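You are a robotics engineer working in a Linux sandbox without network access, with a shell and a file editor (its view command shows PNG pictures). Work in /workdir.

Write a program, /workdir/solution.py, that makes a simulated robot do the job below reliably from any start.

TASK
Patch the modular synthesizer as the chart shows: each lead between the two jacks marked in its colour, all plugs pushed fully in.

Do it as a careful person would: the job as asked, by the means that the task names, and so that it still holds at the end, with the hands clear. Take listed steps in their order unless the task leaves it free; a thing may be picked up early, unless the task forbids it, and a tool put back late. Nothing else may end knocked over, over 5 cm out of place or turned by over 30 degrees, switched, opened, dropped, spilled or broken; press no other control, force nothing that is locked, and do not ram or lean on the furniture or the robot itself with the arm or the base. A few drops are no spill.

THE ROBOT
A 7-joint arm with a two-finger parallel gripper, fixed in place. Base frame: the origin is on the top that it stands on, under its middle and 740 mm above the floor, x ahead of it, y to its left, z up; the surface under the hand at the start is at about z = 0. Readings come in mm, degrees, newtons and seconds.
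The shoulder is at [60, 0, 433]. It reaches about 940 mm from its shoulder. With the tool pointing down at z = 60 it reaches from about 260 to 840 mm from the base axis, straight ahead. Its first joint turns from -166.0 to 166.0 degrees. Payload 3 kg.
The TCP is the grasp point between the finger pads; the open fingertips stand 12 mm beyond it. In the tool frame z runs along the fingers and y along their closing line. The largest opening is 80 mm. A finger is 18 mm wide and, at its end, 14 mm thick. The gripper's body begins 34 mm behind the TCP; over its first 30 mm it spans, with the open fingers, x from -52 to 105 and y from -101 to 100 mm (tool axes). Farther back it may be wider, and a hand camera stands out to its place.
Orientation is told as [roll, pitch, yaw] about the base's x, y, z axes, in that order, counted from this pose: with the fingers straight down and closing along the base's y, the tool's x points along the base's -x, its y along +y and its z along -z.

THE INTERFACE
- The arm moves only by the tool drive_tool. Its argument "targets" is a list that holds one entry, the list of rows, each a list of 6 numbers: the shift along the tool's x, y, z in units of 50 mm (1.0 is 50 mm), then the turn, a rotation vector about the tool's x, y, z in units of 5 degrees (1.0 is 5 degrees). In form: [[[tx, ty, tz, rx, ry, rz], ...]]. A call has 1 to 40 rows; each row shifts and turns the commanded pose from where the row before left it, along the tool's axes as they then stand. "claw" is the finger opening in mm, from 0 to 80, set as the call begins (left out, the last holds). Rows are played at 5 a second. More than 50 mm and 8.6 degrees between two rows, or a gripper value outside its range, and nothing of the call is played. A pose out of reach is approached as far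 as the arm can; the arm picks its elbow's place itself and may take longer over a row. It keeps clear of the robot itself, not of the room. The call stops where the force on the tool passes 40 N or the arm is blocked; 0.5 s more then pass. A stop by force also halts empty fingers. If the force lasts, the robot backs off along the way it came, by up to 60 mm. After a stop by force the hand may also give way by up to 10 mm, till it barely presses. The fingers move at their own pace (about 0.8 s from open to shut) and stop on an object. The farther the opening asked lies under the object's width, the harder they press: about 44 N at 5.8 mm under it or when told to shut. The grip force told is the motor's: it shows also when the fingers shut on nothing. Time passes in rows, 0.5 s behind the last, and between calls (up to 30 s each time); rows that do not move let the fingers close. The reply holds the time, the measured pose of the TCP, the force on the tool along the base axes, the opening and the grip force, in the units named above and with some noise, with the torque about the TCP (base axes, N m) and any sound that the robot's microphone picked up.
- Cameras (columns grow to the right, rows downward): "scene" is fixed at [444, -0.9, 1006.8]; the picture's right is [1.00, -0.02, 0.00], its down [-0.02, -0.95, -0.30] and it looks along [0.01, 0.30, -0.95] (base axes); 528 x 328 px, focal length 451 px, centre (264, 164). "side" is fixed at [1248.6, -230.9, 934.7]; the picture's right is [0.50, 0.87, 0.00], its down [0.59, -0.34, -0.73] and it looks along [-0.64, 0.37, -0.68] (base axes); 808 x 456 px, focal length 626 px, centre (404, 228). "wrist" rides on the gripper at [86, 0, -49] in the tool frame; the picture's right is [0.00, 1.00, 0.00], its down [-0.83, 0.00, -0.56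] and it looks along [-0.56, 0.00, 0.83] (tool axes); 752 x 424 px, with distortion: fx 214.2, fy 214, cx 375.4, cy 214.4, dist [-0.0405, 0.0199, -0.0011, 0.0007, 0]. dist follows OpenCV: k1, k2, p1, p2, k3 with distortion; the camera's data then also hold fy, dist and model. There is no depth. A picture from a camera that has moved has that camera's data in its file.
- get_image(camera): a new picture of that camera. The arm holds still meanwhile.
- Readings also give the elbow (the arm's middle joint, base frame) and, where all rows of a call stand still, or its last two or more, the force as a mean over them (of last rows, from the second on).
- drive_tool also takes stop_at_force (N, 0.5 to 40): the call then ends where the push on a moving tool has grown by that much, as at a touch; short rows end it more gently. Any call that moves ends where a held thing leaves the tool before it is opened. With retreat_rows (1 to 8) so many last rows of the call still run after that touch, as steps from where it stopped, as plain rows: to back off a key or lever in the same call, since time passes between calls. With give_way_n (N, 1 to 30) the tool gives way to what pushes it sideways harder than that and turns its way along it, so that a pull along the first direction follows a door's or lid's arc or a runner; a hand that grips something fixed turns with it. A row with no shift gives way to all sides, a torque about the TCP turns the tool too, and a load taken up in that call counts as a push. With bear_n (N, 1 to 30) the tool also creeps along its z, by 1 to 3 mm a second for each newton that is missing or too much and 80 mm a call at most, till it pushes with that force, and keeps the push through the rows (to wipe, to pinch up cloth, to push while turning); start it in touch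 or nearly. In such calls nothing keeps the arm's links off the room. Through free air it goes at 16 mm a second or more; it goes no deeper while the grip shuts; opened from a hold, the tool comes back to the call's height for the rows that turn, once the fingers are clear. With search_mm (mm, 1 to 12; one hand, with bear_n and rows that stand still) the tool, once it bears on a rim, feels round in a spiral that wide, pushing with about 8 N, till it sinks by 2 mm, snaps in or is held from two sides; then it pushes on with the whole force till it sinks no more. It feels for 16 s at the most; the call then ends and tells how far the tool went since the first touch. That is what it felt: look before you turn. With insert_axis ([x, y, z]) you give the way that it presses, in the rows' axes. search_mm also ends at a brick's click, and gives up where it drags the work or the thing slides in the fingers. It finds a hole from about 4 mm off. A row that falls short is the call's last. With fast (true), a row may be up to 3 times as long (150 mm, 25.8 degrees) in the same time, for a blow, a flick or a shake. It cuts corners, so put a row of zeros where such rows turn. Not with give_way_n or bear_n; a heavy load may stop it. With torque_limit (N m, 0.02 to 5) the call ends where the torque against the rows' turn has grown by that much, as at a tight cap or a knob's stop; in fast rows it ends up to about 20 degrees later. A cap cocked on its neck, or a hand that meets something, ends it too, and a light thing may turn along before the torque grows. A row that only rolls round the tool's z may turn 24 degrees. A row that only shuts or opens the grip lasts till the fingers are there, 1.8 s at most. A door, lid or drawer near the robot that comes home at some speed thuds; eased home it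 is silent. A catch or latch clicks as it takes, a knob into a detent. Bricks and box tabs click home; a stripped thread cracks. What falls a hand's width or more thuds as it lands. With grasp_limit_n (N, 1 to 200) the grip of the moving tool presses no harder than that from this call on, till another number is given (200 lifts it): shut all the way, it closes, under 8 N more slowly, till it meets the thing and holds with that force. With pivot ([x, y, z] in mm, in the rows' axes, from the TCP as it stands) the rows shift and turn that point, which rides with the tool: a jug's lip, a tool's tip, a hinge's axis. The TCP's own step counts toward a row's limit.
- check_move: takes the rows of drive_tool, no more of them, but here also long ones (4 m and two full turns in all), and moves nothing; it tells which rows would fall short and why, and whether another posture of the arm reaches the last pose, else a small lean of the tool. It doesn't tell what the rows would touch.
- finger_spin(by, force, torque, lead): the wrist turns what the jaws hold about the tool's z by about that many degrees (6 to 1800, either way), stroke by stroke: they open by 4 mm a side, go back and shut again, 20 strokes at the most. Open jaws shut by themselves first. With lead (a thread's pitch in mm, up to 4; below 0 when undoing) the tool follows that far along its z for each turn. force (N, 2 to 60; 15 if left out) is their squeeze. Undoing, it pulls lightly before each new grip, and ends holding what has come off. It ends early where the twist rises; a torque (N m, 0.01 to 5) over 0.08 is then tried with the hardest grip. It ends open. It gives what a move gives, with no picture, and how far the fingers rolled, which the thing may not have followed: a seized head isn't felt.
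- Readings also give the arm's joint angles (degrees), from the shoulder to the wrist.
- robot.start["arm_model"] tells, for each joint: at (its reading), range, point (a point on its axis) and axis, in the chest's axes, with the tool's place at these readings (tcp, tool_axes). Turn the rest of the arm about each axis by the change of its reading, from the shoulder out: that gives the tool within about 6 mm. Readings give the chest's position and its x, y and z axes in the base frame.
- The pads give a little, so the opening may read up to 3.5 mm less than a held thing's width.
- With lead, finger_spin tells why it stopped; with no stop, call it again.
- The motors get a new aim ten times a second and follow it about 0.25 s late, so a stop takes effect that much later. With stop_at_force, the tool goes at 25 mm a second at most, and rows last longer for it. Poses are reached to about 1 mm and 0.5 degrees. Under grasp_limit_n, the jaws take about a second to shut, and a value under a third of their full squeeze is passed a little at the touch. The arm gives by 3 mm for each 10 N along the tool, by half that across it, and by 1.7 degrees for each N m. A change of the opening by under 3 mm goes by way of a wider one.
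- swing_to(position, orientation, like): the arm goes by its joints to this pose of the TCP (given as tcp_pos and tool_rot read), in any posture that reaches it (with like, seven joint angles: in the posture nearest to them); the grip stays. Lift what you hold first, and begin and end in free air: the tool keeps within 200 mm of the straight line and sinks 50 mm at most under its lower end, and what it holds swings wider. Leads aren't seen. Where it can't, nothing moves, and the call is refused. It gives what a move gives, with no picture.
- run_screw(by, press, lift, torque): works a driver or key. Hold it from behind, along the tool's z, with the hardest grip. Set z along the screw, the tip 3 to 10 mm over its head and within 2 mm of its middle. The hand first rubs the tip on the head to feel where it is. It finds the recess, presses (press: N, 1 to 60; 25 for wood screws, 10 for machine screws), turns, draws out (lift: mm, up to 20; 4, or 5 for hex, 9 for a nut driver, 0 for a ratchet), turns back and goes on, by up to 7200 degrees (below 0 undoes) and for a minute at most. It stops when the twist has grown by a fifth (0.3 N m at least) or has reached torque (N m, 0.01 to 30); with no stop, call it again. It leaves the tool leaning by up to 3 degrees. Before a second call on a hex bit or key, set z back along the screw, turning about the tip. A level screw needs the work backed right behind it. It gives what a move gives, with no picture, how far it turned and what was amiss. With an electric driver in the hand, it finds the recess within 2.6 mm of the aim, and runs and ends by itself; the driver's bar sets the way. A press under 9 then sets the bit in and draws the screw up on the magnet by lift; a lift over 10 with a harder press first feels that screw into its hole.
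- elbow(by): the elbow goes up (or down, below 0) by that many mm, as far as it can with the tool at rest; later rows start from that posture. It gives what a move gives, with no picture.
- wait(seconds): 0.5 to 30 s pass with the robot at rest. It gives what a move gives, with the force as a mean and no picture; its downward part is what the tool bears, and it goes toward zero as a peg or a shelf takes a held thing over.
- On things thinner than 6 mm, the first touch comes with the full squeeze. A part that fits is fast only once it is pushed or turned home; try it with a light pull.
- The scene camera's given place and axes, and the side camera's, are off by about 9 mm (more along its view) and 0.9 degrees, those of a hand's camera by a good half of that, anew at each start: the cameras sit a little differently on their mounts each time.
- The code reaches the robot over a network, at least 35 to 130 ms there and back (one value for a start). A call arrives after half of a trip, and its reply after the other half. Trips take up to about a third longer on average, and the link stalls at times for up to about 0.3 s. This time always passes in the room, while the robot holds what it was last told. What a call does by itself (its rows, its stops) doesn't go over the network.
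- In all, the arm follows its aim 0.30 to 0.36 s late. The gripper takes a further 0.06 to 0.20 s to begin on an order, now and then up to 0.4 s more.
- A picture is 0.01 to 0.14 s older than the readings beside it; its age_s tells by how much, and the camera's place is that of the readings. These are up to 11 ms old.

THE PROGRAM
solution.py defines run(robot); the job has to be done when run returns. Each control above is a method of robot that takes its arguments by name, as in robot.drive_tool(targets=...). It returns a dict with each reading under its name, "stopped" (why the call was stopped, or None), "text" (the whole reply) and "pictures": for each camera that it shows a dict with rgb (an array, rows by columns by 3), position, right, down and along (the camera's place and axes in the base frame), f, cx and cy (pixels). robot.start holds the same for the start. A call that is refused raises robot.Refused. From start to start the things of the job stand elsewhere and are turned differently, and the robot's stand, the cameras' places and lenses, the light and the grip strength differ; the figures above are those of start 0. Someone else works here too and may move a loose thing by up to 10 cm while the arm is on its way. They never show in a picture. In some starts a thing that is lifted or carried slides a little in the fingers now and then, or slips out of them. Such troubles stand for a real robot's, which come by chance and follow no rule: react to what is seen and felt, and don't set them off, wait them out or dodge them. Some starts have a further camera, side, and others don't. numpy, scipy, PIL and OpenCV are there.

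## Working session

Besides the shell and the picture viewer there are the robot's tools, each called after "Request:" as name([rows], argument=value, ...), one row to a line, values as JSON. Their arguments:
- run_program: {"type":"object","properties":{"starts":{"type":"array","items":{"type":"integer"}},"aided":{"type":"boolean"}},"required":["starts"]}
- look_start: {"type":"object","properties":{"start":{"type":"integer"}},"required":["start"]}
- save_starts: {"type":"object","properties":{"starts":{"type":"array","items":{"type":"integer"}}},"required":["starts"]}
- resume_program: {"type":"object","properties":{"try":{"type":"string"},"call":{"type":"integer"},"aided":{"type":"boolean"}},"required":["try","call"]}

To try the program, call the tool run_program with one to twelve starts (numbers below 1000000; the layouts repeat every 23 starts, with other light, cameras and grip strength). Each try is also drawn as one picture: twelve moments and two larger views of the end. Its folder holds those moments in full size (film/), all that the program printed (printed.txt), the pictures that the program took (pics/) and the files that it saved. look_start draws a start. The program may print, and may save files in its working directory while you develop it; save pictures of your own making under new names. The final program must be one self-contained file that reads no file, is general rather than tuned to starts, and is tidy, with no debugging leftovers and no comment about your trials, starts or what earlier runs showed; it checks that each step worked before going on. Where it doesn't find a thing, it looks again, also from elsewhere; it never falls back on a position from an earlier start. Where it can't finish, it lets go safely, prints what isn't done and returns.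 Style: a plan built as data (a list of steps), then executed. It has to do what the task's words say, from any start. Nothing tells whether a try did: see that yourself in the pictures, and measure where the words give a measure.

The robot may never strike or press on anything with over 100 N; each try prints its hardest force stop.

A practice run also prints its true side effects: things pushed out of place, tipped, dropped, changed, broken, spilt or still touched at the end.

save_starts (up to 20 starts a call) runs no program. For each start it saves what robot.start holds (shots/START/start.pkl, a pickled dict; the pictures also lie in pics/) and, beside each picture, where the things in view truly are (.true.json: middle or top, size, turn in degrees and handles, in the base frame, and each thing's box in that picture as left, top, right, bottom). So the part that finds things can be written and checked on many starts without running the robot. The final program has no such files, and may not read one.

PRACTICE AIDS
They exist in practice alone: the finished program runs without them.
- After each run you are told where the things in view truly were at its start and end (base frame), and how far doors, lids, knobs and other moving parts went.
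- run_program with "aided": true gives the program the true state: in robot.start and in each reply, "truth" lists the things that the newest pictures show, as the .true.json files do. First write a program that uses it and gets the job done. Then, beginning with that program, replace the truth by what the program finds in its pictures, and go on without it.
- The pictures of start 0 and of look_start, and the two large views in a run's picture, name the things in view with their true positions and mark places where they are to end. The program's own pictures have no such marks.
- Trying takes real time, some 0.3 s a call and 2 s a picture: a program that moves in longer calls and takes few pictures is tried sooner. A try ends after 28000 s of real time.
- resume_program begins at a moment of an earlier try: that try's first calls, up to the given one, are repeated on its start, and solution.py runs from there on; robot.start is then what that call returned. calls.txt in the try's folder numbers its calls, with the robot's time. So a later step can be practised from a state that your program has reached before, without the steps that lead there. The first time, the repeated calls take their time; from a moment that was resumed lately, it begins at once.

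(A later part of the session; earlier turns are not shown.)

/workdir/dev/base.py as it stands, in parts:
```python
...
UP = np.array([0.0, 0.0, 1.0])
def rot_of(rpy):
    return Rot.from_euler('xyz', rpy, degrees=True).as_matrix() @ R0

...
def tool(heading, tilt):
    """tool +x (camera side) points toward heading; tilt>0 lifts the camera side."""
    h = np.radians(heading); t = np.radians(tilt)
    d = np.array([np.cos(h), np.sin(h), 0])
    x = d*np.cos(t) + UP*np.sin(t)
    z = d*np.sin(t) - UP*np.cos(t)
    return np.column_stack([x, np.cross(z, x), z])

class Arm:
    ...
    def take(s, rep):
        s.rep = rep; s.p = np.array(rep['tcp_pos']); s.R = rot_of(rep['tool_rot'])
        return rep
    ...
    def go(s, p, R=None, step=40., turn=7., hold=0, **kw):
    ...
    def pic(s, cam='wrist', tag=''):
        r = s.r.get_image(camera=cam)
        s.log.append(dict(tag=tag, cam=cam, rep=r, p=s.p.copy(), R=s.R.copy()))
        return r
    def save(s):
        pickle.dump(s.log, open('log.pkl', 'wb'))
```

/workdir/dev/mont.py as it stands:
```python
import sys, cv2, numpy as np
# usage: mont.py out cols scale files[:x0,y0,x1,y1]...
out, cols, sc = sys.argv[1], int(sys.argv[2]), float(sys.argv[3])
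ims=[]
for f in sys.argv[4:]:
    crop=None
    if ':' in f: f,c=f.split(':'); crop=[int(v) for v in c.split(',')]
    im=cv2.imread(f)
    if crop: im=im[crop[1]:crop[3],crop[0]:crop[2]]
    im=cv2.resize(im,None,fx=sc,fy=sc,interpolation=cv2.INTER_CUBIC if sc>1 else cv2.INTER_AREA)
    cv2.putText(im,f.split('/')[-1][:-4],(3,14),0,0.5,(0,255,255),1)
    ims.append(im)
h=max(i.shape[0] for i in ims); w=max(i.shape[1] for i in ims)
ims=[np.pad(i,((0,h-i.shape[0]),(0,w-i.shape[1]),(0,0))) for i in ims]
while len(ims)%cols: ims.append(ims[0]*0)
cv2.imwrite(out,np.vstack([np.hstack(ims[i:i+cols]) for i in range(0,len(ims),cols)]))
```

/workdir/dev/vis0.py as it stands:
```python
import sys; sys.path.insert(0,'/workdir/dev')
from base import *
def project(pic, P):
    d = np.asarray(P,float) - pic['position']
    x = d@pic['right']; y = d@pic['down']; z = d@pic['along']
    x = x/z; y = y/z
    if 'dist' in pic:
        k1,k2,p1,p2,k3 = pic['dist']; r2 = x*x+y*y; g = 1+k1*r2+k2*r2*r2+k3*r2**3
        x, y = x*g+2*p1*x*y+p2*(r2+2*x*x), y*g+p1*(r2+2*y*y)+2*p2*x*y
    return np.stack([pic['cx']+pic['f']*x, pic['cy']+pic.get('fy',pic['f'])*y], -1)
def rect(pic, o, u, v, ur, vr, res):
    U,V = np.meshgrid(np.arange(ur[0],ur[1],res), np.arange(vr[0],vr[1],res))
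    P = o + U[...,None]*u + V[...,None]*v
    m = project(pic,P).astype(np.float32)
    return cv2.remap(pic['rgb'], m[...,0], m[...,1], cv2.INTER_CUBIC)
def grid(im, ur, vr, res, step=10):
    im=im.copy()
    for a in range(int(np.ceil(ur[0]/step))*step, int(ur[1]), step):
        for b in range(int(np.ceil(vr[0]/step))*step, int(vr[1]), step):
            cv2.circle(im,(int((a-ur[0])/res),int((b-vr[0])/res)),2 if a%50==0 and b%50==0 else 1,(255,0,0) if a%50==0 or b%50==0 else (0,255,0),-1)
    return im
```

View /workdir/v/a.png

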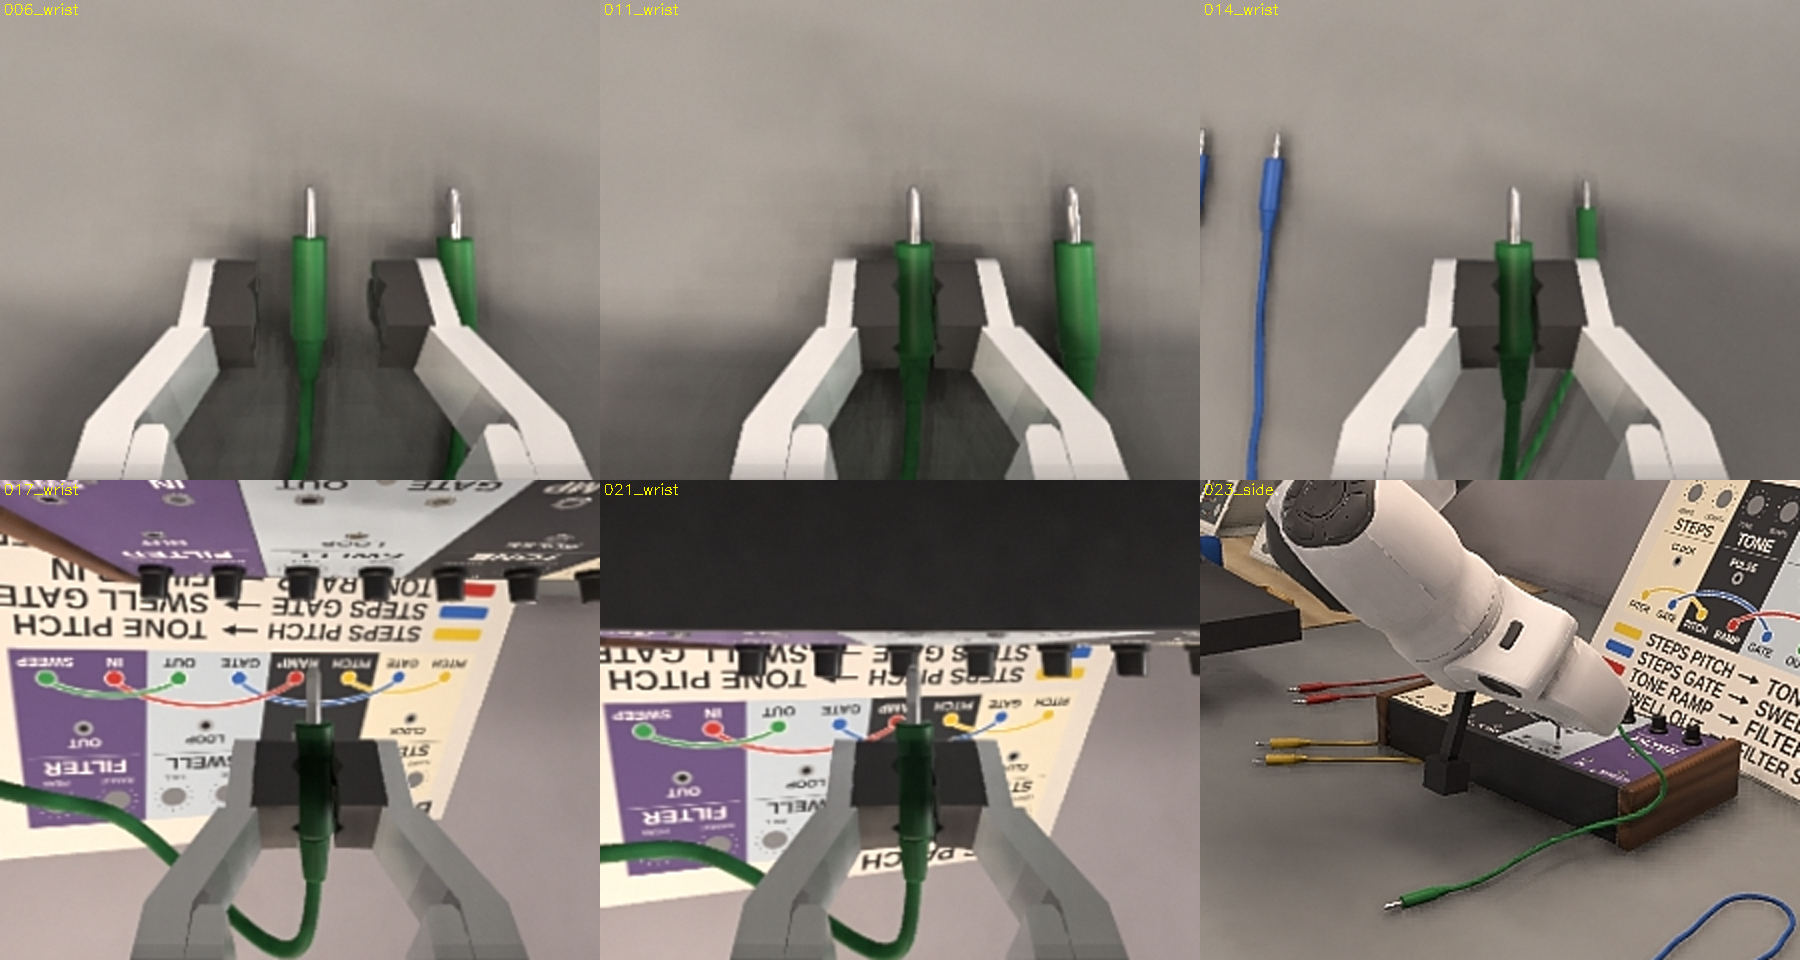

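```bash
cd /workdir; cat > dev/e3.py <<'EOF'
def plugs(rep, col):
    return [(t['centre'], t['yaw'], t['tilt']) for t in rep.get('truth', []) if t['name'] == col+' plug']
def run(robot):
    a = Arm(robot)
    R2 = tool(-79, -47); p = np.array([506.0, 277.0, 88])
    a.go(p, R2, hold=2)
    for z in np.arange(86, 62, -1.5):
        r = a.go([p[0], p[1], z], R2, step=1.0, hold=3, stop_at_force=20)
        print('   ', plugs(r, 'green'), r['wrist_torque'], [l for l in r['text'].split('\n')[11:] if 'chest' not in l])
        if r['wrist_force'][2] > 18: break
    print(plugs(a.pic(tag='held'), 'green'))
    a.go(a.p, R2, hold=4, claw=18); print(plugs(a.pic(tag='held'), 'green'))
    a.go(a.p - 40*R2[:,2], R2, step=10); print(plugs(a.pic(tag='held'), 'green'))
    a.go([480, 230, 200], tool(-79, 10)); print(plugs(a.pic(tag='held'), 'green')); a.pic('side'); a.pic('scene')
    a.save()
    print(' '*1500)
EOF
cat dev/base.py dev/e3.py > solution.py
```

```text
(no output)
```

Request:
resume_program(try="005_start5", call=21, aided=true)

```text
start 5: the program ran to its end; ended at 57 s after 25 calls; force stops 0; side effects: none; picture: runs/006_start5/film.png
truly, at the start (base frame, mm): yellow patch lead middle [331.0, 238.0, 2.0]; yellow plug middle [261.0, 144.0, 5.0], turned 153.0 degrees; yellow plug middle [297.0, 126.0, 5.0], turned 153.0 degrees; blue patch lead middle [741.0, 242.0, 2.0]; blue plug middle [753.0, 125.0, 5.0], turned -165.0 degrees; blue plug middle [791.0, 135.0, 5.0], turned -165.0 degrees; red patch lead middle [165.0, 340.0, 2.0]; red plug middle [122.0, 231.0, 5.0], turned 168.0 degrees; red plug middle [161.0, 222.0, 5.0], turned 168.0 degrees; green patch lead middle [619.0, 217.0, 2.0]; green plug middle [597.0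, 100.0, 5.0], turned -162.0 degrees; green plug middle [635.0, 112.0, 5.0], turned -162.0 degrees; modular synthesizer middle [444.0, 323.0, 34.0], turned 11.0 degrees; patch chart middle [483.0, 564.0, 133.0], turned -3.0 degrees
truly, at the end (base frame, mm): yellow patch lead middle [331.0, 238.0, 2.0]; yellow plug middle [261.0, 144.0, 5.0], turned 153.0 degrees; yellow plug middle [297.0, 126.0, 5.0], turned 153.0 degrees; blue patch lead middle [741.0, 242.0, 2.0]; blue plug middle [753.0, 125.0, 5.0], turned -165.0 degrees; blue plug middle [791.0, 135.0, 5.0], turned -165.0 degrees; red patch lead middle [165.0, 340.0, 2.0]; red plug middle [122.0, 231.0, 5.0], turned 168.0 degrees; red plug middle [161.0, 222.0, 5.0], turned 168.0 degrees; green patch lead middle [584.0, 257.0, 53.0]; green plug middle [585.0, 113.0, 6.0], turned -163.0 degrees; green plug middle [504.0, 288.0, 63.0], turned -172.0 degrees; modular synthesizer middle [444.0, 323.0, 34.0], turned 11.0 degrees; patch chart middle [483.0, 564.0, 133.0], turned -3.0 degrees
0.16, -0.19, -0.12] []
t 50.6 go [506. 277.  65.] err [ 0.4 -0.3  2.5] [-0.1  -0.02 -0.  ] F [8.1, -1.2, 18.1] w 8.0 37.4 q [-34.9, 66.8, 49.4, 128.0, 3.4, 10.8, -108.4] 
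    [([584.0, 113.0, 5.0], -162.0, 92), ([504.0, 288.0, 63.0], -167.0, 1)] [0.24, -0.14, -0.09] []
[([584.0, 113.0, 5.0], -162.0, 92), ([504.0, 288.0, 63.0], -167.0, 1)]
t 52.8 go [506.4 276.7  67.5] err [-3.3  1.6 -0.4] [0.05 0.29 0.59] F [1.3, 0.5, 18.5] w 18.1 0.1 q [-34.9, 66.8, 49.3, 128.2, 3.2, 11.2, -108.4] 
[([584.0, 113.0, 5.0], -163.0, 92), ([505.0, 288.0, 63.0], -167.0, 0)]
t 54.5 go [508.7 249.6  94.4] err [-1.1 -0.1 -5.1] [-0.7   0.5  -0.04] F [0.2, 0.4, -0.3] w 18.1 0.1 q [-39.6, 62.6, 50.9, 131.1, 3.2, 13.8, -107.8] 
[([585.0, 113.0, 6.0], -163.0, 93), ([504.0, 288.0, 63.0], -172.0, 1)]
t 57.0 go [480. 230. 200.] err [ 0.6  1.3 -0.4] [ 0.45 -0.21  0.15] F [0.7, -0.4, -0.2] w 18.1 0.0 q [17.0, 15.1, 12.4, 138.3, -23.9, 31.9, -51.2] 
[([585.0, 113.0, 6.0], -163.0, 93), ([504.0, 288.0, 63.0], -172.0, 1)]
```

```bash
cd /workdir; R=runs/006_start5; P=$R/pics; cat $R/printed.txt | sed 's/q \[[^]]*\]//; s/(\[58[^)]*),//' | cut -c1-200 | paste - - | head -18;  python3 dev/mont.py v/a.png 2 1.1 $(ls $P/*wrist.png | tail -1) $(ls $P/*side.png | tail -1)
```

```text
t 24.9 go [506. 277.  88.] err [0.1 0.4 0. ] [-0.22  0.1   0.15] F [-0.4, -0.5, 0.0] w 8.0 36.7  	t 26.8 go [506. 277.  86.] err [-0.6 -0.7 -0.3] [-0.13 -0.37  0.13] F [-0.1, 0.0, -0.1] w 8.0 37.2  
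    [ ([503.0, 287.0, 81.0], -167.0, 1)] [-0.01, 0.03, 0.01] []	t 28.4 go [506.  277.   84.5] err [-0.2  0.8  0. ] [ 0.16  0.24 -0.38] F [-0.5, 0.0, 0.1] w 8.0 36.7  
    [ ([504.0, 289.0, 80.0], -168.0, 1)] [0.01, -0.01, 0.04] []	t 30.1 go [506. 277.  83.] err [ 0.2 -0.2  0.4] [0.16 0.24 0.12] F [0.0, -0.5, -0.3] w 8.0 37.1  
    [ ([504.0, 288.0, 79.0], -167.0, 1)] [0.0, 0.01, 0.0] []	t 31.7 go [506.  277.   81.5] err [-1.  -0.1  0.2] [-0.13 -0.37  0.13] F [-0.3, -0.1, -0.4] w 8.0 36.8  
    [ ([503.0, 288.0, 77.0], -167.0, 1)] [-0.05, 0.0, 0.02] []	t 33.4 go [506. 277.  80.] err [ 0.5 -0.1  0.4] [0.16 0.24 0.12] F [-0.3, 0.1, -1.0] w 8.0 37.2  
    [ ([504.0, 288.0, 76.0], -167.0, 1)] [0.01, 0.0, 0.02] []	t 35.1 go [506.  277.   78.5] err [0.5 0.2 0. ] [-0.14 -0.31 -0.09] F [2.9, 0.9, -0.5] w 8.0 36.9  
    [ ([504.0, 288.0, 74.0], -167.0, 1)] [0.06, -0.03, -0.03] []	t 36.7 go [506. 277.  77.] err [0.5 0.2 1.2] [-0.05 -0.29 -0.09] F [2.9, 1.9, 2.1] w 8.0 36.8  
    [ ([504.0, 288.0, 74.0], -167.0, 1)] [0.11, -0.05, -0.02] []	t 38.6 go [506.  277.   75.5] err [ 0.4 -0.1 -0.8] [ 0.42 -0.06 -0.15] F [4.9, 2.9, 1.6] w 8.0 37.3  
    [ ([504.0, 288.0, 71.0], -167.0, 1)] [0.1, -0.12, -0.06] []	t 40.0 go [506. 277.  74.] err [0.6 0.  0.3] [-0.05  0.27 -0.01] F [5.4, 3.4, 1.3] w 8.0 37.1  
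    [ ([505.0, 288.0, 70.0], -167.0, 1)] [0.1, -0.14, -0.06] []	t 41.7 go [506.  277.   72.5] err [ 0.4 -0.2  1.2] [-0.2  -0.53 -0.21] F [5.9, 2.3, 3.7] w 8.0 36.7  
    [ ([504.0, 288.0, 69.0], -167.0, 1)] [0.09, -0.14, -0.09] []	t 43.6 go [506. 277.  71.] err [ 0.7 -0.4  1.1] [ 0.21 -0.03  0.13] F [4.6, 1.8, 8.3] w 8.0 36.4  
    [ ([504.0, 288.0, 68.0], -167.0, 1)] [0.14, -0.13, -0.04] []	t 45.4 go [506.  277.   69.5] err [ 0.4 -0.4 -0.1] [-0.32  0.08 -0.25] F [8.2, 2.5, 6.8] w 8.0 36.8  
    [ ([504.0, 288.0, 65.0], -167.0, 1)] [0.12, -0.18, -0.12] ['heard: snap']	t 47.1 go [506. 277.  68.] err [ 0.4 -0.4 -0.2] [ 0.2   0.04 -0.1 ] F [7.5, 1.4, 7.1] w 8.0 37.1  
    [ ([504.0, 288.0, 63.0], -167.0, 0)] [0.11, -0.14, -0.07] []	t 48.8 go [506.  277.   66.5] err [ 0.3 -0.5  1.1] [ 0.32 -0.08 -0.15] F [9.9, 3.2, 9.4] w 8.0 36.4  
    [ ([504.0, 288.0, 63.0], -167.0, 1)] [0.16, -0.19, -0.12] []	t 50.6 go [506. 277.  65.] err [ 0.4 -0.3  2.5] [-0.1  -0.02 -0.  ] F [8.1, -1.2, 18.1] w 8.0 37.4  
    [ ([504.0, 288.0, 63.0], -167.0, 1)] [0.24, -0.14, -0.09] []	[ ([504.0, 288.0, 63.0], -167.0, 1)]
t 52.8 go [506.4 276.7  67.5] err [-3.3  1.6 -0.4] [0.05 0.29 0.59] F [1.3, 0.5, 18.5] w 18.1 0.1  	[ ([505.0, 288.0, 63.0], -167.0, 0)]
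t 54.5 go [508.7 249.6  94.4] err [-1.1 -0.1 -5.1] [-0.7   0.5  -0.04] F [0.2, 0.4, -0.3] w 18.1 0.1  	[ ([504.0, 288.0, 63.0], -172.0, 1)]
```

View /workdir/v/a.png

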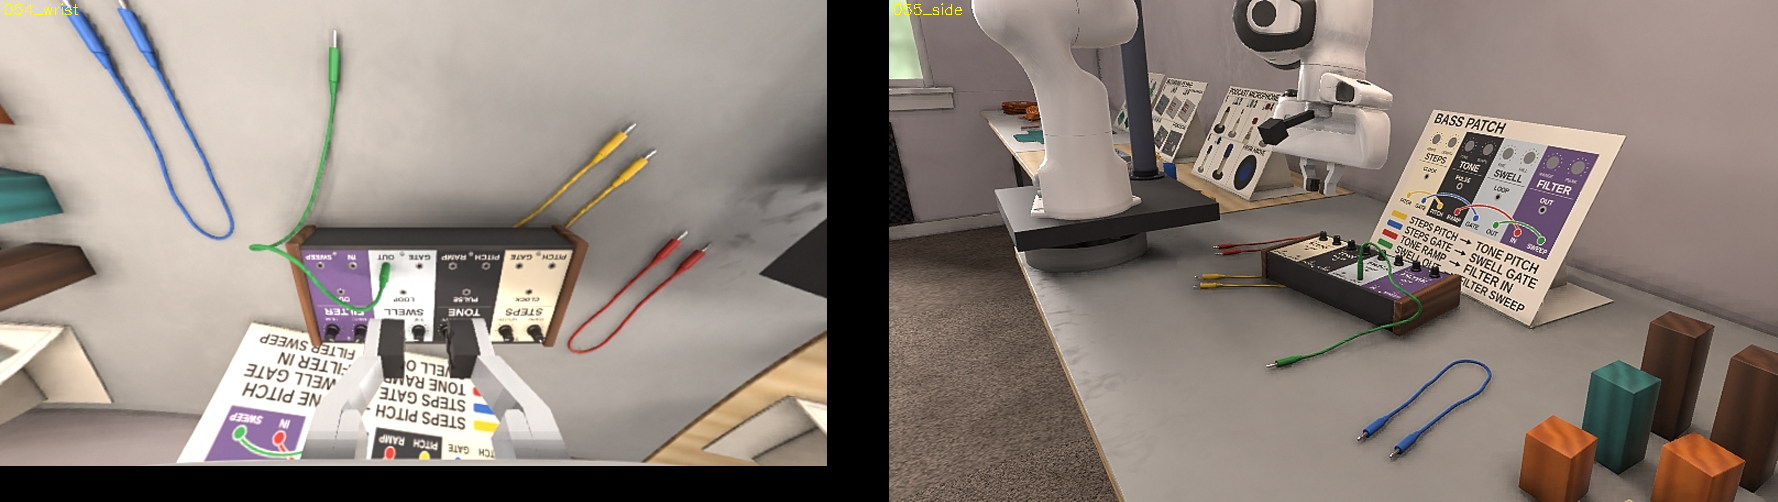

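```bash
cd /workdir; python3 -c "
exec(open('dev/vis0.py').read())
ims=[]
for s,c in [(1,'scene'),(3,'scene'),(4,'scene'),(10,'scene'),(0,'side'),(18,'side')]:
    p=pickle.load(open(f'shots/{s}/start.pkl','rb'))['pictures'][c]
    ims.append(grid(rect(p,np.array([0,0,100.]),np.array([1,0,0]),np.array([0,-1,0]),(-250,300),(-300,250),1),(-250,300),(-300,250),1,50))
    cv2.circle(ims[-1],(250,300),5,(0,0,255),2)
cv2.imwrite('v/a.png',np.vstack([np.hstack(ims[:3]),np.hstack(ims[3:])])[:,:,::-1])
for s in range(23):
    p=pickle.load(open(f'shots/{s}/start.pkl','rb'))['pictures']['side']; print(s,p['position'].round(),end='; ')
"
```

```text
0 [1249. -231.  935.]; 1 [1074. -201.  311.]; 2 [ 438.   57. 1012.]; 3 [-431. -791.  367.]; 4 [1159. -474.  810.]; 5 [1150. -190.  378.]; 6 [458.  32. 978.]; 7 [633. -33. 959.]; 8 [ 482.   82. 1000.]; 9 [443. -14. 975.]; 10 [ 946. -316.  386.]; 11 [ 451.   80. 1014.]; 12 [ 451.  106. 1016.]; 13 [ 300. -371.  949.]; 14 [1152.  570.  334.]; 15 [1186.  539.  379.]; 16 [  31. -334. 1020.]; 17 [304. -42. 958.]; 18 [ 376. -987.  634.]; 19 [364. 446. 997.]; 20 [ 216. -270.  998.]; 21 [1193.  351.  515.]; 22 [664. 128. 990.]; 
```

View /workdir/v/a.png

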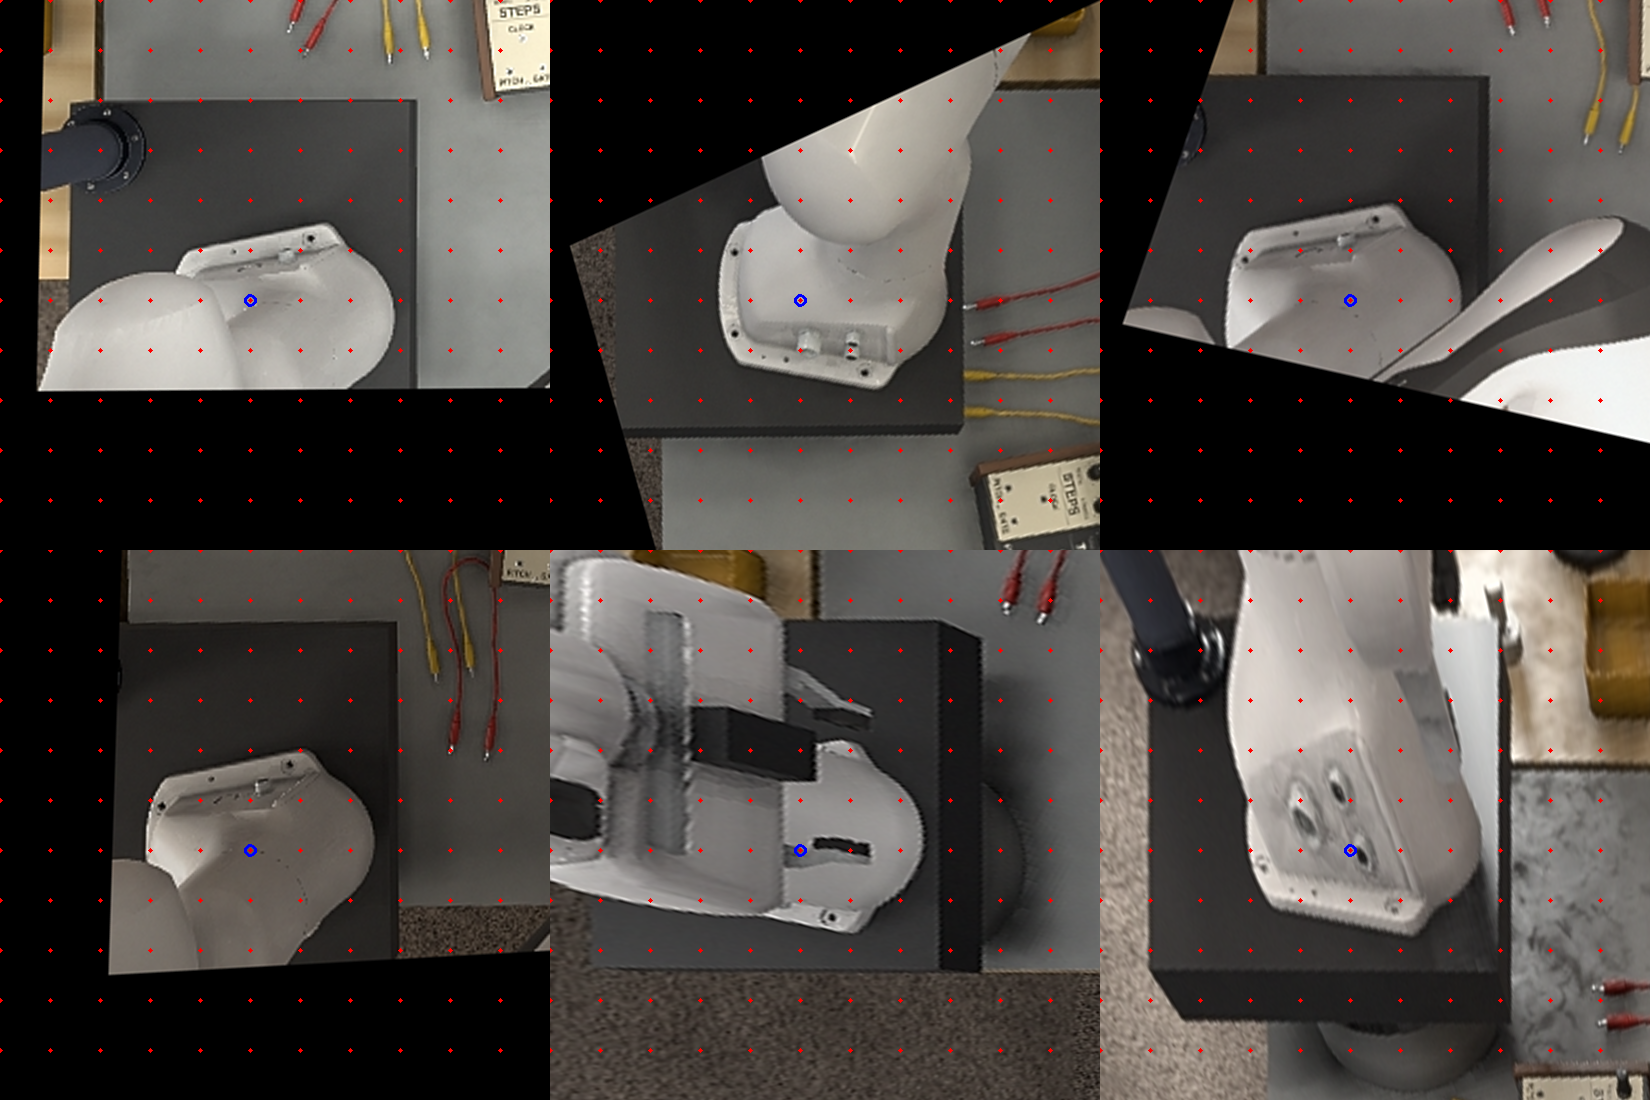

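```bash
cd /workdir; cat > dev/e4.py <<'EOF'
def held(a, rep=None, col='green'):
    rep = rep or a.rep
    T = [t for t in rep.get('truth', []) if t['name'] == col+' plug']
    t = min(T, key=lambda t: np.linalg.norm(t['centre']-a.p))
    print('      plug', t['centre'], 'tilt', t['tilt'], t['foot_top_z'], 'in tool', np.round(a.R.T@(t['centre']-a.p),1), [l for l in rep['text'].split('\n')[11:] if 'chest' not in l])
def run(robot):
    a = Arm(robot)
    c = np.array([635., 112, 5]); h = -72.; d = np.array([np.cos(np.radians(h)), np.sin(np.radians(h)), 0])
    R = tool(h, 40)
    g = c - 7*d; g[2] = 16
    a.go([500, 200, 250], tool(180, 0), claw=26, hold=2)
    for k in range(4):
        r = a.take(robot.drive_tool(targets=[[[0]*6]])); print('still', r['tcp_pos'], r['tool_rot'], r['joint angles'])
    for k in range(14):
        r = a.take(robot.drive_tool(targets=[[[0,.2/50,0,0,0,0],[0]*6]])); print('0.2y', r['tcp_pos'], r['tool_rot'], r['joint angles'])
    for k in range(8):
        r = a.take(robot.drive_tool(targets=[[[0,0,(-1)**k*10/50,0,0,0],[0]*6]])); print('10z', r['tcp_pos'], r['tool_rot'], r['joint angles'])
    a.go(g + 50*UP, R)
    a.go(g + 6*UP, R, hold=2)
    a.go(g - 4*UP, R, step=1.5, stop_at_force=2.5)
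    a.go(a.p + .5*UP, R, hold=1)
    a.go(a.p, R, hold=5, claw=0); a.pic(tag='held')
    a.go(g + 110*UP, R, step=15); held(a)
    an = np.radians(11); u = np.array([np.cos(an), np.sin(an), 0]); v = np.array([np.sin(an), -np.cos(an), 0])
    W = np.array([444., 323, 0]) + 154*u + 20*v
    R2 = tool(191, 0)
    a.go(W + 40*u + 125*UP, R2); held(a)
    a.go(W + 30*u + 75*UP, R2, step=15); held(a)
    a.go(a.p, R2, hold=5, claw=0, grasp_limit_n=8); held(a)
    for al in [50, 40, 30, 20, 10, 5, 0]:
        s, k = np.sin(np.radians(al)), np.cos(np.radians(al))
        a.go(W + (1.75+33*s-5.5)*u + (46+33*k+8.5)*UP, R2, step=3, hold=2); held(a)
    a.pic(tag='held'); a.pic('side')
    a.go(a.p, R2, hold=5, claw=0, grasp_limit_n=200); held(a)
    a.go(a.p+5*u, R2, step=3); held(a)
    a.go(a.p-10*u, R2, step=.5, stop_at_force=1.5); held(a)
    a.go(a.p+10*u, R2, step=3); held(a)
    a.go(a.p+40*UP, R2); held(a)
    J = np.array([444., 323, 53]) + (5-3.5)*35*u + 46*v
    R3 = tool(-79, 0)
    a.go(J + 30*UP - R3@[-5.5,0,42], R3); held(a)
    a.go(J + 5*UP - R3@[-5.5,0,42], R3); held(a); a.pic(tag='held'); a.pic('side')
    a.save()
    print(' '*1500)
EOF
cat dev/base.py dev/e4.py > solution.py
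```

```text
(no output)
```

Request:
run_program(starts=[5], aided=true)

```text
start 5: the program ran to its end; ended at 73 s after 55 calls; force stops 0; side effects: patch green b is still touched; picture: runs/007_start5/film.png
truly, at the start (base frame, mm): yellow patch lead middle [331.0, 238.0, 2.0]; yellow plug middle [261.0, 144.0, 5.0], turned 153.0 degrees; yellow plug middle [297.0, 126.0, 5.0], turned 153.0 degrees; blue patch lead middle [741.0, 242.0, 2.0]; blue plug middle [753.0, 125.0, 5.0], turned -165.0 degrees; blue plug middle [791.0, 135.0, 5.0], turned -165.0 degrees; red patch lead middle [165.0, 340.0, 2.0]; red plug middle [122.0, 231.0, 5.0], turned 168.0 degrees; red plug middle [161.0, 222.0, 5.0], turned 168.0 degrees; green patch lead middle [619.0, 217.0, 2.0]; green plug middle [597.0, 100.0, 5.0], turned -162.0 degrees; green plug middle [635.0, 112.0, 5.0], turned -162.0 degrees; modular synthesizer middle [444.0, 323.0, 34.0], turned 11.0 degrees; patch chart middle [483.0, 564.0, 133.0], turned -3.0 degrees
truly, at the end (base frame, mm): yellow patch lead middle [331.0, 238.0, 2.0]; yellow plug middle [261.0, 144.0, 5.0], turned 153.0 degrees; yellow plug middle [297.0, 126.0, 5.0], turned 153.0 degrees; blue patch lead middle [741.0, 242.0, 2.0]; blue plug middle [753.0, 125.0, 5.0], turned -165.0 degrees; blue plug middle [791.0, 135.0, 5.0], turned -165.0 degrees; red patch lead middle [165.0, 340.0, 2.0]; red plug middle [122.0, 231.0, 5.0], turned 168.0 degrees; red plug middle [161.0, 222.0, 5.0], turned 168.0 degrees; green patch lead middle [584.0, 320.0, 72.0]; green plug middle [622.0, 195.0, 5.0], turned -170.0 degrees; green plug middle [504.0, 290.0, 85.0], turned -167.0 degrees; modular synthesizer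 middle [444.0, 323.0, 34.0], turned 11.0 degrees; patch chart middle [483.0, 564.0, 133.0], turned -3.0 degrees; teal block middle [910.0, 302.0, 45.0], turned -1.0 degrees; orange block middle [910.0, 212.0, 30.0], turned 5.0 degrees
the commanded pose now lies on the row's line, as far along as the tool got"]
t 67.6 go [605.  333.3  86.6] err [-0.1  0.2  0.7] [-0.1  -0.02 -0.3 ] F [-0.3, -0.6, -0.3] w 8.2 36.4 q [36.0, 47.5, -4.5, 102.7, 6.3, 30.1, 16.8] 
      plug [613.0, 335.0, 71.0] tilt 6 [46.0, 97.0] in tool [-8.2 -0.  16.3] []
t 68.6 go [604.9 333.5 127.3] err [-1.6 -0.9 -0.2] [ 0.04 -0.2   0.2 ] F [0.3, 0.0, -0.5] w 8.2 36.7 q [36.2, 42.0, -4.8, 105.6, 5.7, 32.5, 16.6] 
      plug [612.0, 334.0, 111.0] tilt 6 [86.0, 137.0] in tool [-8.7 -0.3 16.1] []
t 71.9 go [505.4 282.5 125. ] err [ 1.1  0.9 -0.4] [ 0.04  0.31 -0.3 ] F [0.0, 0.0, -0.6] w 8.2 37.0 q [17.4, 31.4, 12.8, 128.8, -17.7, 21.7, -55.9] 
      plug [505.0, 291.0, 108.0] tilt 6 [83.0, 134.0] in tool [-7.7 -0.  16.6] []
t 72.7 go [505.4 282.5 100. ] err [ 0.2 -0.9  1.4] [ 0.14 -0.18  0.2 ] F [-0.6, 0.1, 1.0] w 8.2 37.4 q [18.8, 34.7, 10.9, 128.1, -19.6, 18.5, -54.9] 
      plug [504.0, 290.0, 85.0] tilt 6 [60.0, 111.0] in tool [-8.5 -0.  16.4] []
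```

```bash
cd /workdir; R=runs/007_start5; P=$R/pics; cat $R/printed.txt | sed 's/q \[[^]]*\]//; s/(\[58[^)]*),//' | cut -c1-130 | sed -n '1,27p;33,60p';  python3 dev/mont.py v/a.png 3 2 $(ls $P/*wrist.png | tail -2|head -1):230,160,530,400 $(ls $P/*wrist.png | tail -1):230,160,530,400 $(ls $P/*side.png | tail -1):300,120,600,360
```

```text
t 2.3 go [500. 200. 250.] err [-0.3 -1.  -1. ] [-0.1 -0.   0.1] F [0.0, 0.3, 0.3] w 26.4 0.1  
still [499.5, 199.2, 249.1] [-0.1, 0.0, 0.1] [35.5, 7.0, -10.9, 140.8, 2.3, 32.3, 22.7]
still [499.5, 199.2, 249.0] [-0.1, 0.0, 0.1] [35.5, 7.0, -10.9, 140.8, 2.3, 32.3, 22.7]
still [499.5, 199.2, 249.0] [-0.1, 0.0, 0.1] [35.5, 7.0, -10.9, 140.8, 2.3, 32.3, 22.7]
still [499.5, 199.2, 249.0] [-0.1, 0.0, 0.1] [35.5, 7.0, -10.9, 140.8, 2.3, 32.3, 22.7]
0.2y [499.5, 199.2, 249.0] [-0.1, 0.0, 0.1] [35.5, 7.0, -10.9, 140.8, 2.3, 32.3, 22.7]
0.2y [499.5, 199.2, 249.0] [-0.1, 0.0, 0.1] [35.5, 7.0, -10.9, 140.8, 2.3, 32.3, 22.7]
0.2y [499.2, 200.4, 250.1] [-0.1, 0.0, 0.1] [35.6, 6.9, -10.8, 140.8, 2.2, 32.4, 22.9]
0.2y [499.1, 200.3, 250.0] [-0.1, 0.0, 0.1] [35.6, 6.9, -10.8, 140.8, 2.2, 32.4, 22.9]
0.2y [500.3, 200.6, 250.0] [-0.1, 0.0, 0.1] [35.5, 7.1, -10.8, 140.6, 2.3, 32.5, 22.8]
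0.2y [500.3, 200.6, 250.1] [-0.1, 0.0, 0.1] [35.5, 7.1, -10.8, 140.6, 2.3, 32.5, 22.8]
0.2y [500.3, 200.6, 250.1] [-0.1, 0.0, 0.1] [35.5, 7.1, -10.8, 140.6, 2.3, 32.5, 22.8]
0.2y [499.8, 201.5, 249.8] [-0.1, 0.0, 0.1] [35.6, 7.1, -10.8, 140.6, 2.3, 32.5, 22.9]
0.2y [499.9, 201.5, 249.9] [-0.1, 0.0, 0.1] [35.6, 7.1, -10.8, 140.6, 2.3, 32.5, 22.9]
0.2y [499.8, 201.5, 249.8] [-0.1, 0.0, 0.1] [35.6, 7.1, -10.8, 140.6, 2.3, 32.5, 22.9]
0.2y [499.8, 201.5, 249.8] [-0.1, 0.0, 0.1] [35.6, 7.1, -10.8, 140.6, 2.3, 32.5, 22.9]
0.2y [499.8, 201.5, 249.9] [-0.1, 0.0, 0.1] [35.6, 7.1, -10.8, 140.6, 2.3, 32.5, 22.9]
0.2y [499.7, 202.4, 250.2] [-0.1, 0.0, 0.1] [35.7, 7.1, -10.7, 140.5, 2.3, 32.5, 23.1]
0.2y [499.7, 202.4, 250.2] [-0.1, 0.0, 0.1] [35.7, 7.1, -10.7, 140.5, 2.3, 32.5, 23.1]
10z [498.5, 203.0, 240.2] [-0.1, 0.0, 0.1] [35.6, 8.4, -10.5, 140.8, 2.7, 31.0, 22.8]
10z [498.8, 201.9, 250.6] [-0.1, 0.0, 0.1] [35.6, 6.9, -10.6, 140.7, 2.1, 32.5, 23.1]
10z [499.3, 202.1, 240.5] [-0.1, 0.0, 0.1] [35.4, 8.4, -10.4, 140.7, 2.7, 31.1, 22.7]
10z [499.1, 201.8, 250.5] [-0.1, 0.0, 0.1] [35.4, 7.0, -10.5, 140.7, 2.2, 32.5, 23.1]
10z [499.4, 202.0, 241.4] [-0.1, 0.0, 0.1] [35.3, 8.3, -10.3, 140.7, 2.7, 31.2, 22.7]
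10z [498.4, 201.7, 251.1] [-0.1, -0.1, 0.1] [35.3, 6.7, -10.4, 140.8, 2.0, 32.6, 23.2]
10z [498.8, 202.7, 240.4] [-0.1, 0.0, 0.1] [35.2, 8.4, -10.1, 140.7, 2.7, 31.1, 22.9]
10z [498.8, 202.9, 250.1] [-0.1, -0.1, 0.1] [35.3, 7.0, -10.2, 140.7, 2.1, 32.4, 23.2]
t 42.0 go [632.8 118.7 126. ] err [ 0.1  1.4 -1.4] [-0.38 -0.12 -0.  ] F [0.0, -1.7, 0.6] w 8.3 36.9  
      plug [635.0, 113.0, 114.0] tilt 91 [108.0, 119.0] in tool [-1.2  0.2 12.9] []
t 45.7 go [638.3 340.4 125. ] err [ 0.4 -0.9  1.8] [ 0.23 -0.16  0.2 ] F [0.4, 0.9, -0.1] w 8.3 37.8  
      plug [640.0, 340.0, 114.0] tilt 50 [94.0, 133.0] in tool [-1.3  0.2 12.8] []
t 47.1 go [628.4 338.5  75. ] err [0.9 0.  0.4] [ 0.23 -0.16 -0.3 ] F [0.4, 0.0, 1.1] w 8.3 37.5  
      plug [631.0, 339.0, 62.0] tilt 50 [42.0, 82.0] in tool [-1.7  0.1 13.4] []
t 49.0 go [629.3 338.5  75.4] err [-0.3  0.9 -0.2] [-0.45  0.22 -0.3 ] F [-0.3, -0.1, -0.9] w 8.6 9.4  
      plug [631.0, 340.0, 62.0] tilt 51 [42.0, 81.0] in tool [-2.1  0.3 13.2] []
t 50.9 go [620.1 336.9  75.7] err [-1.2 -0.2 -0.7] [ 0.23 -0.16  0.2 ] F [-0.4, 0.3, -0.1] w 8.6 9.7  
      plug [621.0, 337.0, 62.0] tilt 51 [42.0, 82.0] in tool [-2.1 -0.2 13. ] []
t 52.3 go [616.1 336.1  79.8] err [ 1.  -0.4  0.3] [0.06 0.22 0.2 ] F [2.7, 1.2, -0.3] w 8.6 9.9  
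      plug [618.0, 336.0, 67.0] tilt 50 [47.0, 87.0] in tool [-1.   0.1 13.1] []
t 54.0 go [611.5 335.2  83.1] err [ 0.5  0.2 -0.6] [-0.2  -0.04 -0.3 ] F [2.5, 0.5, 0.2] w 8.6 9.5  
      plug [615.0, 336.0, 68.0] tilt 39 [45.0, 91.0] in tool [-3.1  0.1 14.5] []
t 55.7 go [606.4 334.2  85.5] err [ 0.5 -0.3  0.2] [-0.18 -0.14  0.2 ] F [1.0, -1.0, 0.0] w 8.6 9.2  
      plug [612.0, 335.0, 70.0] tilt 28 [46.0, 95.0] in tool [-5.2  0.1 15.7] []
t 57.3 go [600.9 333.1  87. ] err [-0.7  0.4 -0.3] [ 0.31 -0.04  0.2 ] F [0.7, -0.3, 1.2] w 8.6 9.4  
      plug [607.0, 335.0, 71.0] tilt 16 [45.0, 96.0] in tool [-6.9  0.1 15.7] []
t 58.6 go [598.1 332.6  87.4] err [0.5 0.4 0.8] [-0.23  0.16 -0.3 ] F [0.7, -0.5, -0.4] w 8.6 9.5  
      plug [606.0, 334.0, 72.0] tilt 12 [47.0, 98.0] in tool [-7.5 -0.3 16.2] []
t 60.0 go [595.3 332.   87.5] err [ 0.3 -0.   0. ] [ 0.37  0.17 -0.3 ] F [2.1, 1.0, 1.0] w 8.9 10.0  
      plug [604.0, 334.0, 71.0] tilt 7 [46.0, 97.0] in tool [-8.7  0.3 16.5] []
t 62.0 go [595.6 332.   87.5] err [-0.6 -0.2 -0.3] [-0.08 -0.12  0.2 ] F [1.1, 0.8, -0.4] w 8.2 36.8  
      plug [603.0, 334.0, 71.0] tilt 6 [46.0, 97.0] in tool [-8.2  0.6 16.2] []
t 63.1 go [599.9 332.8  87.2] err [-0.6  0.7 -0.8] [-0.12  0.08  0.2 ] F [-0.5, -0.2, 0.4] w 8.2 37.0  
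      plug [607.0, 335.0, 70.0] tilt 6 [45.0, 96.0] in tool [-7.9  0.  16.4] []
t 66.1 go [589.5 331.6  86.4] err [ 5.7 -0.2  0.2] [-0.1  -0.02  0.2 ] F [0.4, 0.0, 0.1] w 8.2 36.6  stopped in row 12: the force 
      plug [603.0, 333.0, 71.0] tilt 6 [45.0, 96.0] in tool [-8.   0.1 15.6] ["stopped in row 12: the force on the tool changed by
```

View /workdir/v/a.png

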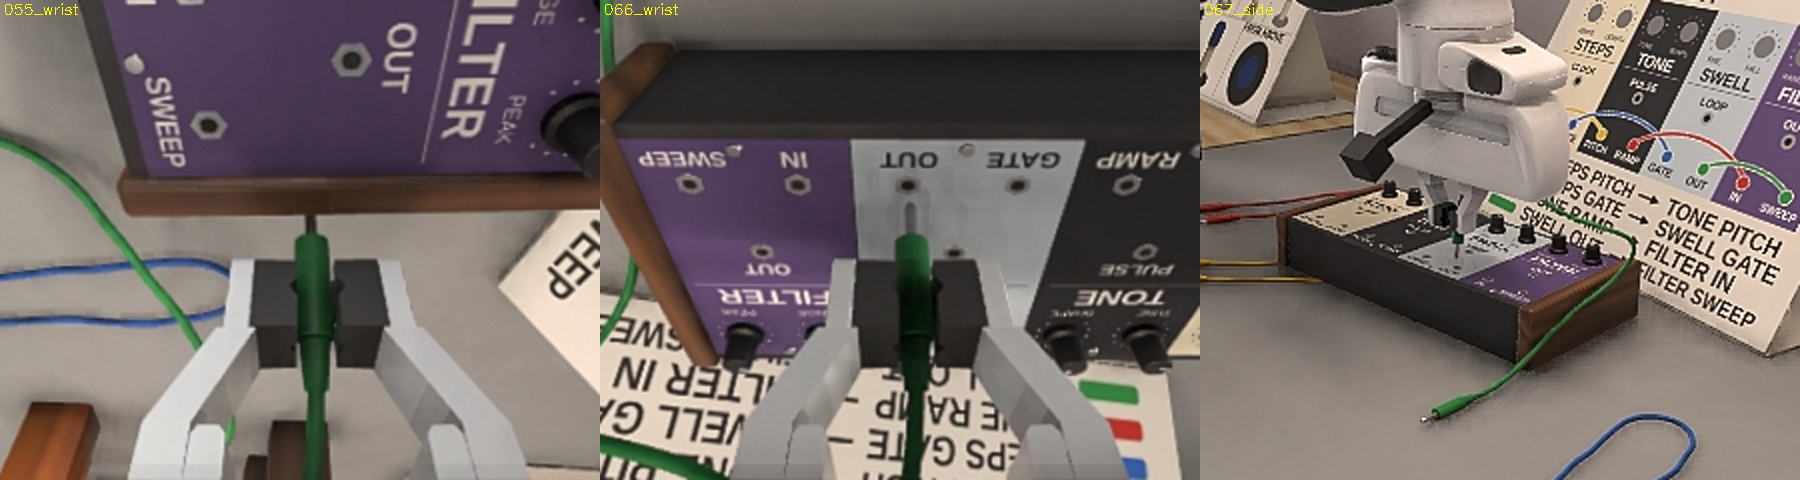

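```bash
cd /workdir; cat > dev/col0.py <<'EOF'
exec(open('/workdir/dev/base.py').read())
import json
def hand_boxes(w):
    h=w/2
    return np.array([
     [-9.5,9.5,h,h+14,-10,12],[-9.5,9.5,-h-14,-h,-10,12],[-10.5,10.5,h+5,h+26,-36,-10],[-10.5,10.5,-h-26,-h-5,-36,-10],
     [-22,22,-101,101,-55,-35],[-30,30,-101,101,-105,-55],[-52,-30,-18,18,-85,-45],[72,111,-16,16,-88,-48],[30,80,-6,6,-105,-70],
     [-45,45,-45,45,-160,-105],[-36,36,-98,-45,-150,-105],[-12,12,45,100,-135,-105],[-48,48,-48,48,-290,-160]],float)
def clearance(P,p,R,w=20):
    Q=(P-p)@R; B=hand_boxes(w)
    Q=Q[(np.abs(Q[:,0])<190)&(np.abs(Q[:,1])<190)&(Q[:,2]<60)&(Q[:,2]>-340)]
    if not len(Q): return 50.
    d=np.maximum(B[:,None,0::2]-Q,Q-B[:,None,1::2])
    s=np.linalg.norm(np.maximum(d,0),axis=2)+np.minimum(d.max(2),0)
    t=(np.array([60,0,433.])-p)@R; t[2]=0; c=88*t/np.linalg.norm(t)+[0,0,-207]
    return min(50.,s.min(),np.linalg.norm(Q-c,axis=1).min()-70)
def boxpts(x0,x1,y0,y1,z0,z1,s=6):
    g=[np.linspace(a,b,int((b-a)/s)+2) for a,b in ((x0,x1),(y0,y1),(z0,z1))]
    P=np.stack(np.meshgrid(*g),-1).reshape(-1,3)
    return P[(P[:,0]==x0)|(P[:,0]==x1)|(P[:,1]==y0)|(P[:,1]==y1)|(P[:,2]==z1)]
def place(P,c,yaw): return P@Rot.from_euler('z',yaw,degrees=True).as_matrix().T+[c[0],c[1],0]
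SY=np.vstack([boxpts(-140,140,-69.5,69.5,5,53),boxpts(140,154,-74,74,5,57),boxpts(-154,-140,-74,74,5,57),boxpts(-131,131,37,53,53,68)])
PL=boxpts(-195,145,-120,220,70,100,8)
CH=np.array([[x,-96+t*124,t*265] for x in np.linspace(-210,210,43) for t in np.linspace(0,1,30)])
def truth(s):
    T={}
    for c in ['scene','side','wrist']:
        for t in json.load(open(f'/workdir/shots/{s}/pics/000_{c}.true.json'))['things']: T[(t['name'],tuple(t['centre']))]=t
    return [T[k] for k in sorted(T)]
def hd(h): return np.array([np.cos(np.radians(h)),np.sin(np.radians(h)),0])
if __name__=='__main__':
    print(clearance(place(SY,(450.2,282),-5.85),np.array([622.1,148.8,40.4]),rot_of([.3,43,52.6])))
    for s in range(23):
        T=truth(s); sy=[t for t in T if 'synth' in t['name']]
        if not sy: sy=[{0:dict(centre=[430,315],yaw=-2),12:dict(centre=[490,330],yaw=10),15:dict(centre=[460,290],yaw=10)}[s]]
        sy=sy[0]; O=[place(SY,sy['centre'],sy['yaw']),PL]+[place(CH,t['centre'],t['yaw']) for t in T if 'chart' in t['name']]
        O=np.vstack(O); out=''
        for t in T:
            if 'plug' not in t['name']: continue
            h=t['yaw']+90; best='--'
            for flip,lean in [(0,l) for l in range(43,-20,-4)]+[(1,l) for l in range(-17,44,4)]:
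                R=tool(h+180*flip,lean); p=np.array(t['centre'])-7*hd(h); p[2]=12*np.cos(np.radians(lean))+9*abs(np.sin(np.radians(lean)))+.5
                if clearance(O,p,R)>4: best='AB'[flip]+str(lean); break
            out+=' %s:%-4s'%(t['name'][0],best)
        out+=' | '
        for j in range(8):
            J=place(np.array([[(j-3.5)*35,-46,53.]]),sy['centre'],sy['yaw'])[0]
            ok=[]
            for psi in range(-90,91,10):
                R=tool(sy['yaw']-90+psi,-47); p=J+19*UP+10.5*hd(sy['yaw']-90+psi)
                if clearance(O,p,R,16)>2.5: ok.append(psi)
            out+='%s '%((min(ok,key=abs)) if ok else 'X')
        print('%2d'%s,out)
EOF
python3 dev/col0.py
```

```text
-3.5484162978731035
 0  b:A43  b:A43  g:A43  g:A43  r:A43  r:A43  y:A43  y:A43  | 40 0 0 0 0 0 0 -40 
 1  b:A43  b:A43  g:A43  g:A43  r:A43  r:A43  y:B-13 y:--   | 40 0 0 0 0 0 0 -40 
 2  b:A43  b:A43  g:--   g:B31  r:A43  r:A43  y:A43  y:A43  | 40 0 0 0 0 0 0 -40 
 3  b:A43  b:A43  g:A23  g:A39  r:A43  r:A43  y:--   y:--   | 40 0 0 0 0 0 0 -40 
 4  b:A43  b:A43  g:B19  g:A15  r:A43  r:A43  y:--   y:A-1  | 40 0 0 0 0 0 0 -40 
 5  b:A43  b:A43  g:A43  g:A43  r:--   r:--   y:A23  y:A39  | 40 0 0 0 0 0 0 -40 
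 6  b:A43  b:A43  g:A11  g:A11  r:--   r:B23  y:A43  y:--   | 40 0 0 0 0 0 0 -40 
 7  b:A43  b:A43  g:A31  g:A27  r:A43  r:A31  y:--   y:--   | 40 0 0 0 0 0 0 -40 
 8  b:A43  b:A43  g:--   g:B35  r:A39  r:A39  y:A35  y:A43  | 40 0 0 0 0 0 0 -40 
 9  b:A43  b:A43  g:A7   g:A11  r:A43  r:A43  y:--   y:--   | 40 0 0 0 0 0 0 -40 
10  b:A43  b:A43  g:A35  g:A43  r:--   r:--   y:--   y:--   | 40 0 0 0 0 0 0 -40 
11  b:A11  b:A43  g:A23  g:A11  r:--   r:--   y:A43  y:--   | 40 0 0 0 0 0 0 -40 
12  b:A35  b:A43  g:A43  g:A43  r:--   r:--   y:A31  y:A43  | 40 0 0 0 0 0 0 -40 
13  b:A35  b:A43  g:--   g:--   r:A43  r:A43  y:A43  y:A43  | 40 0 0 0 0 0 0 -40 
14  b:A43  b:A43  g:--   g:B23  r:A43  r:A43  y:--   y:A-1  | 40 0 0 0 0 0 0 -40 
15  b:A43  b:A43  g:--   g:--   r:--   r:--   y:A23  y:A7   | 40 0 0 0 0 0 0 -40 
16  b:A35  b:A43  g:A43  g:A43  r:A43  r:A43  y:--   y:B39  | 50 0 0 0 0 0 0 -40 
17  b:A43  b:A43  g:A43  g:A43  r:A43  r:A27  y:--   y:--   | 40 10 0 0 0 0 0 -40 
18  b:A43  b:A43  g:A3   g:A3   r:A43  r:A43  y:--   y:--   | 40 10 0 0 0 0 0 -40 
19  b:A43  b:A43  g:A39  g:A23  r:--   r:--   y:A11  y:A23  | 40 0 0 0 0 0 0 -40 
20  b:A43  b:A43  g:A-5  g:A11  r:A43  r:A43  y:--   y:A39  | 40 0 0 0 0 0 0 -40 
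21  b:A19  b:A43  g:--   g:--   r:A43  r:A43  y:A-1  y:A-1  | 40 0 0 0 0 0 0 -40 
22  b:A43  b:A43  g:--   g:A43  r:A43  r:A43  y:A39  y:A23  | 40 0 0 0 0 0 0 -40 
```

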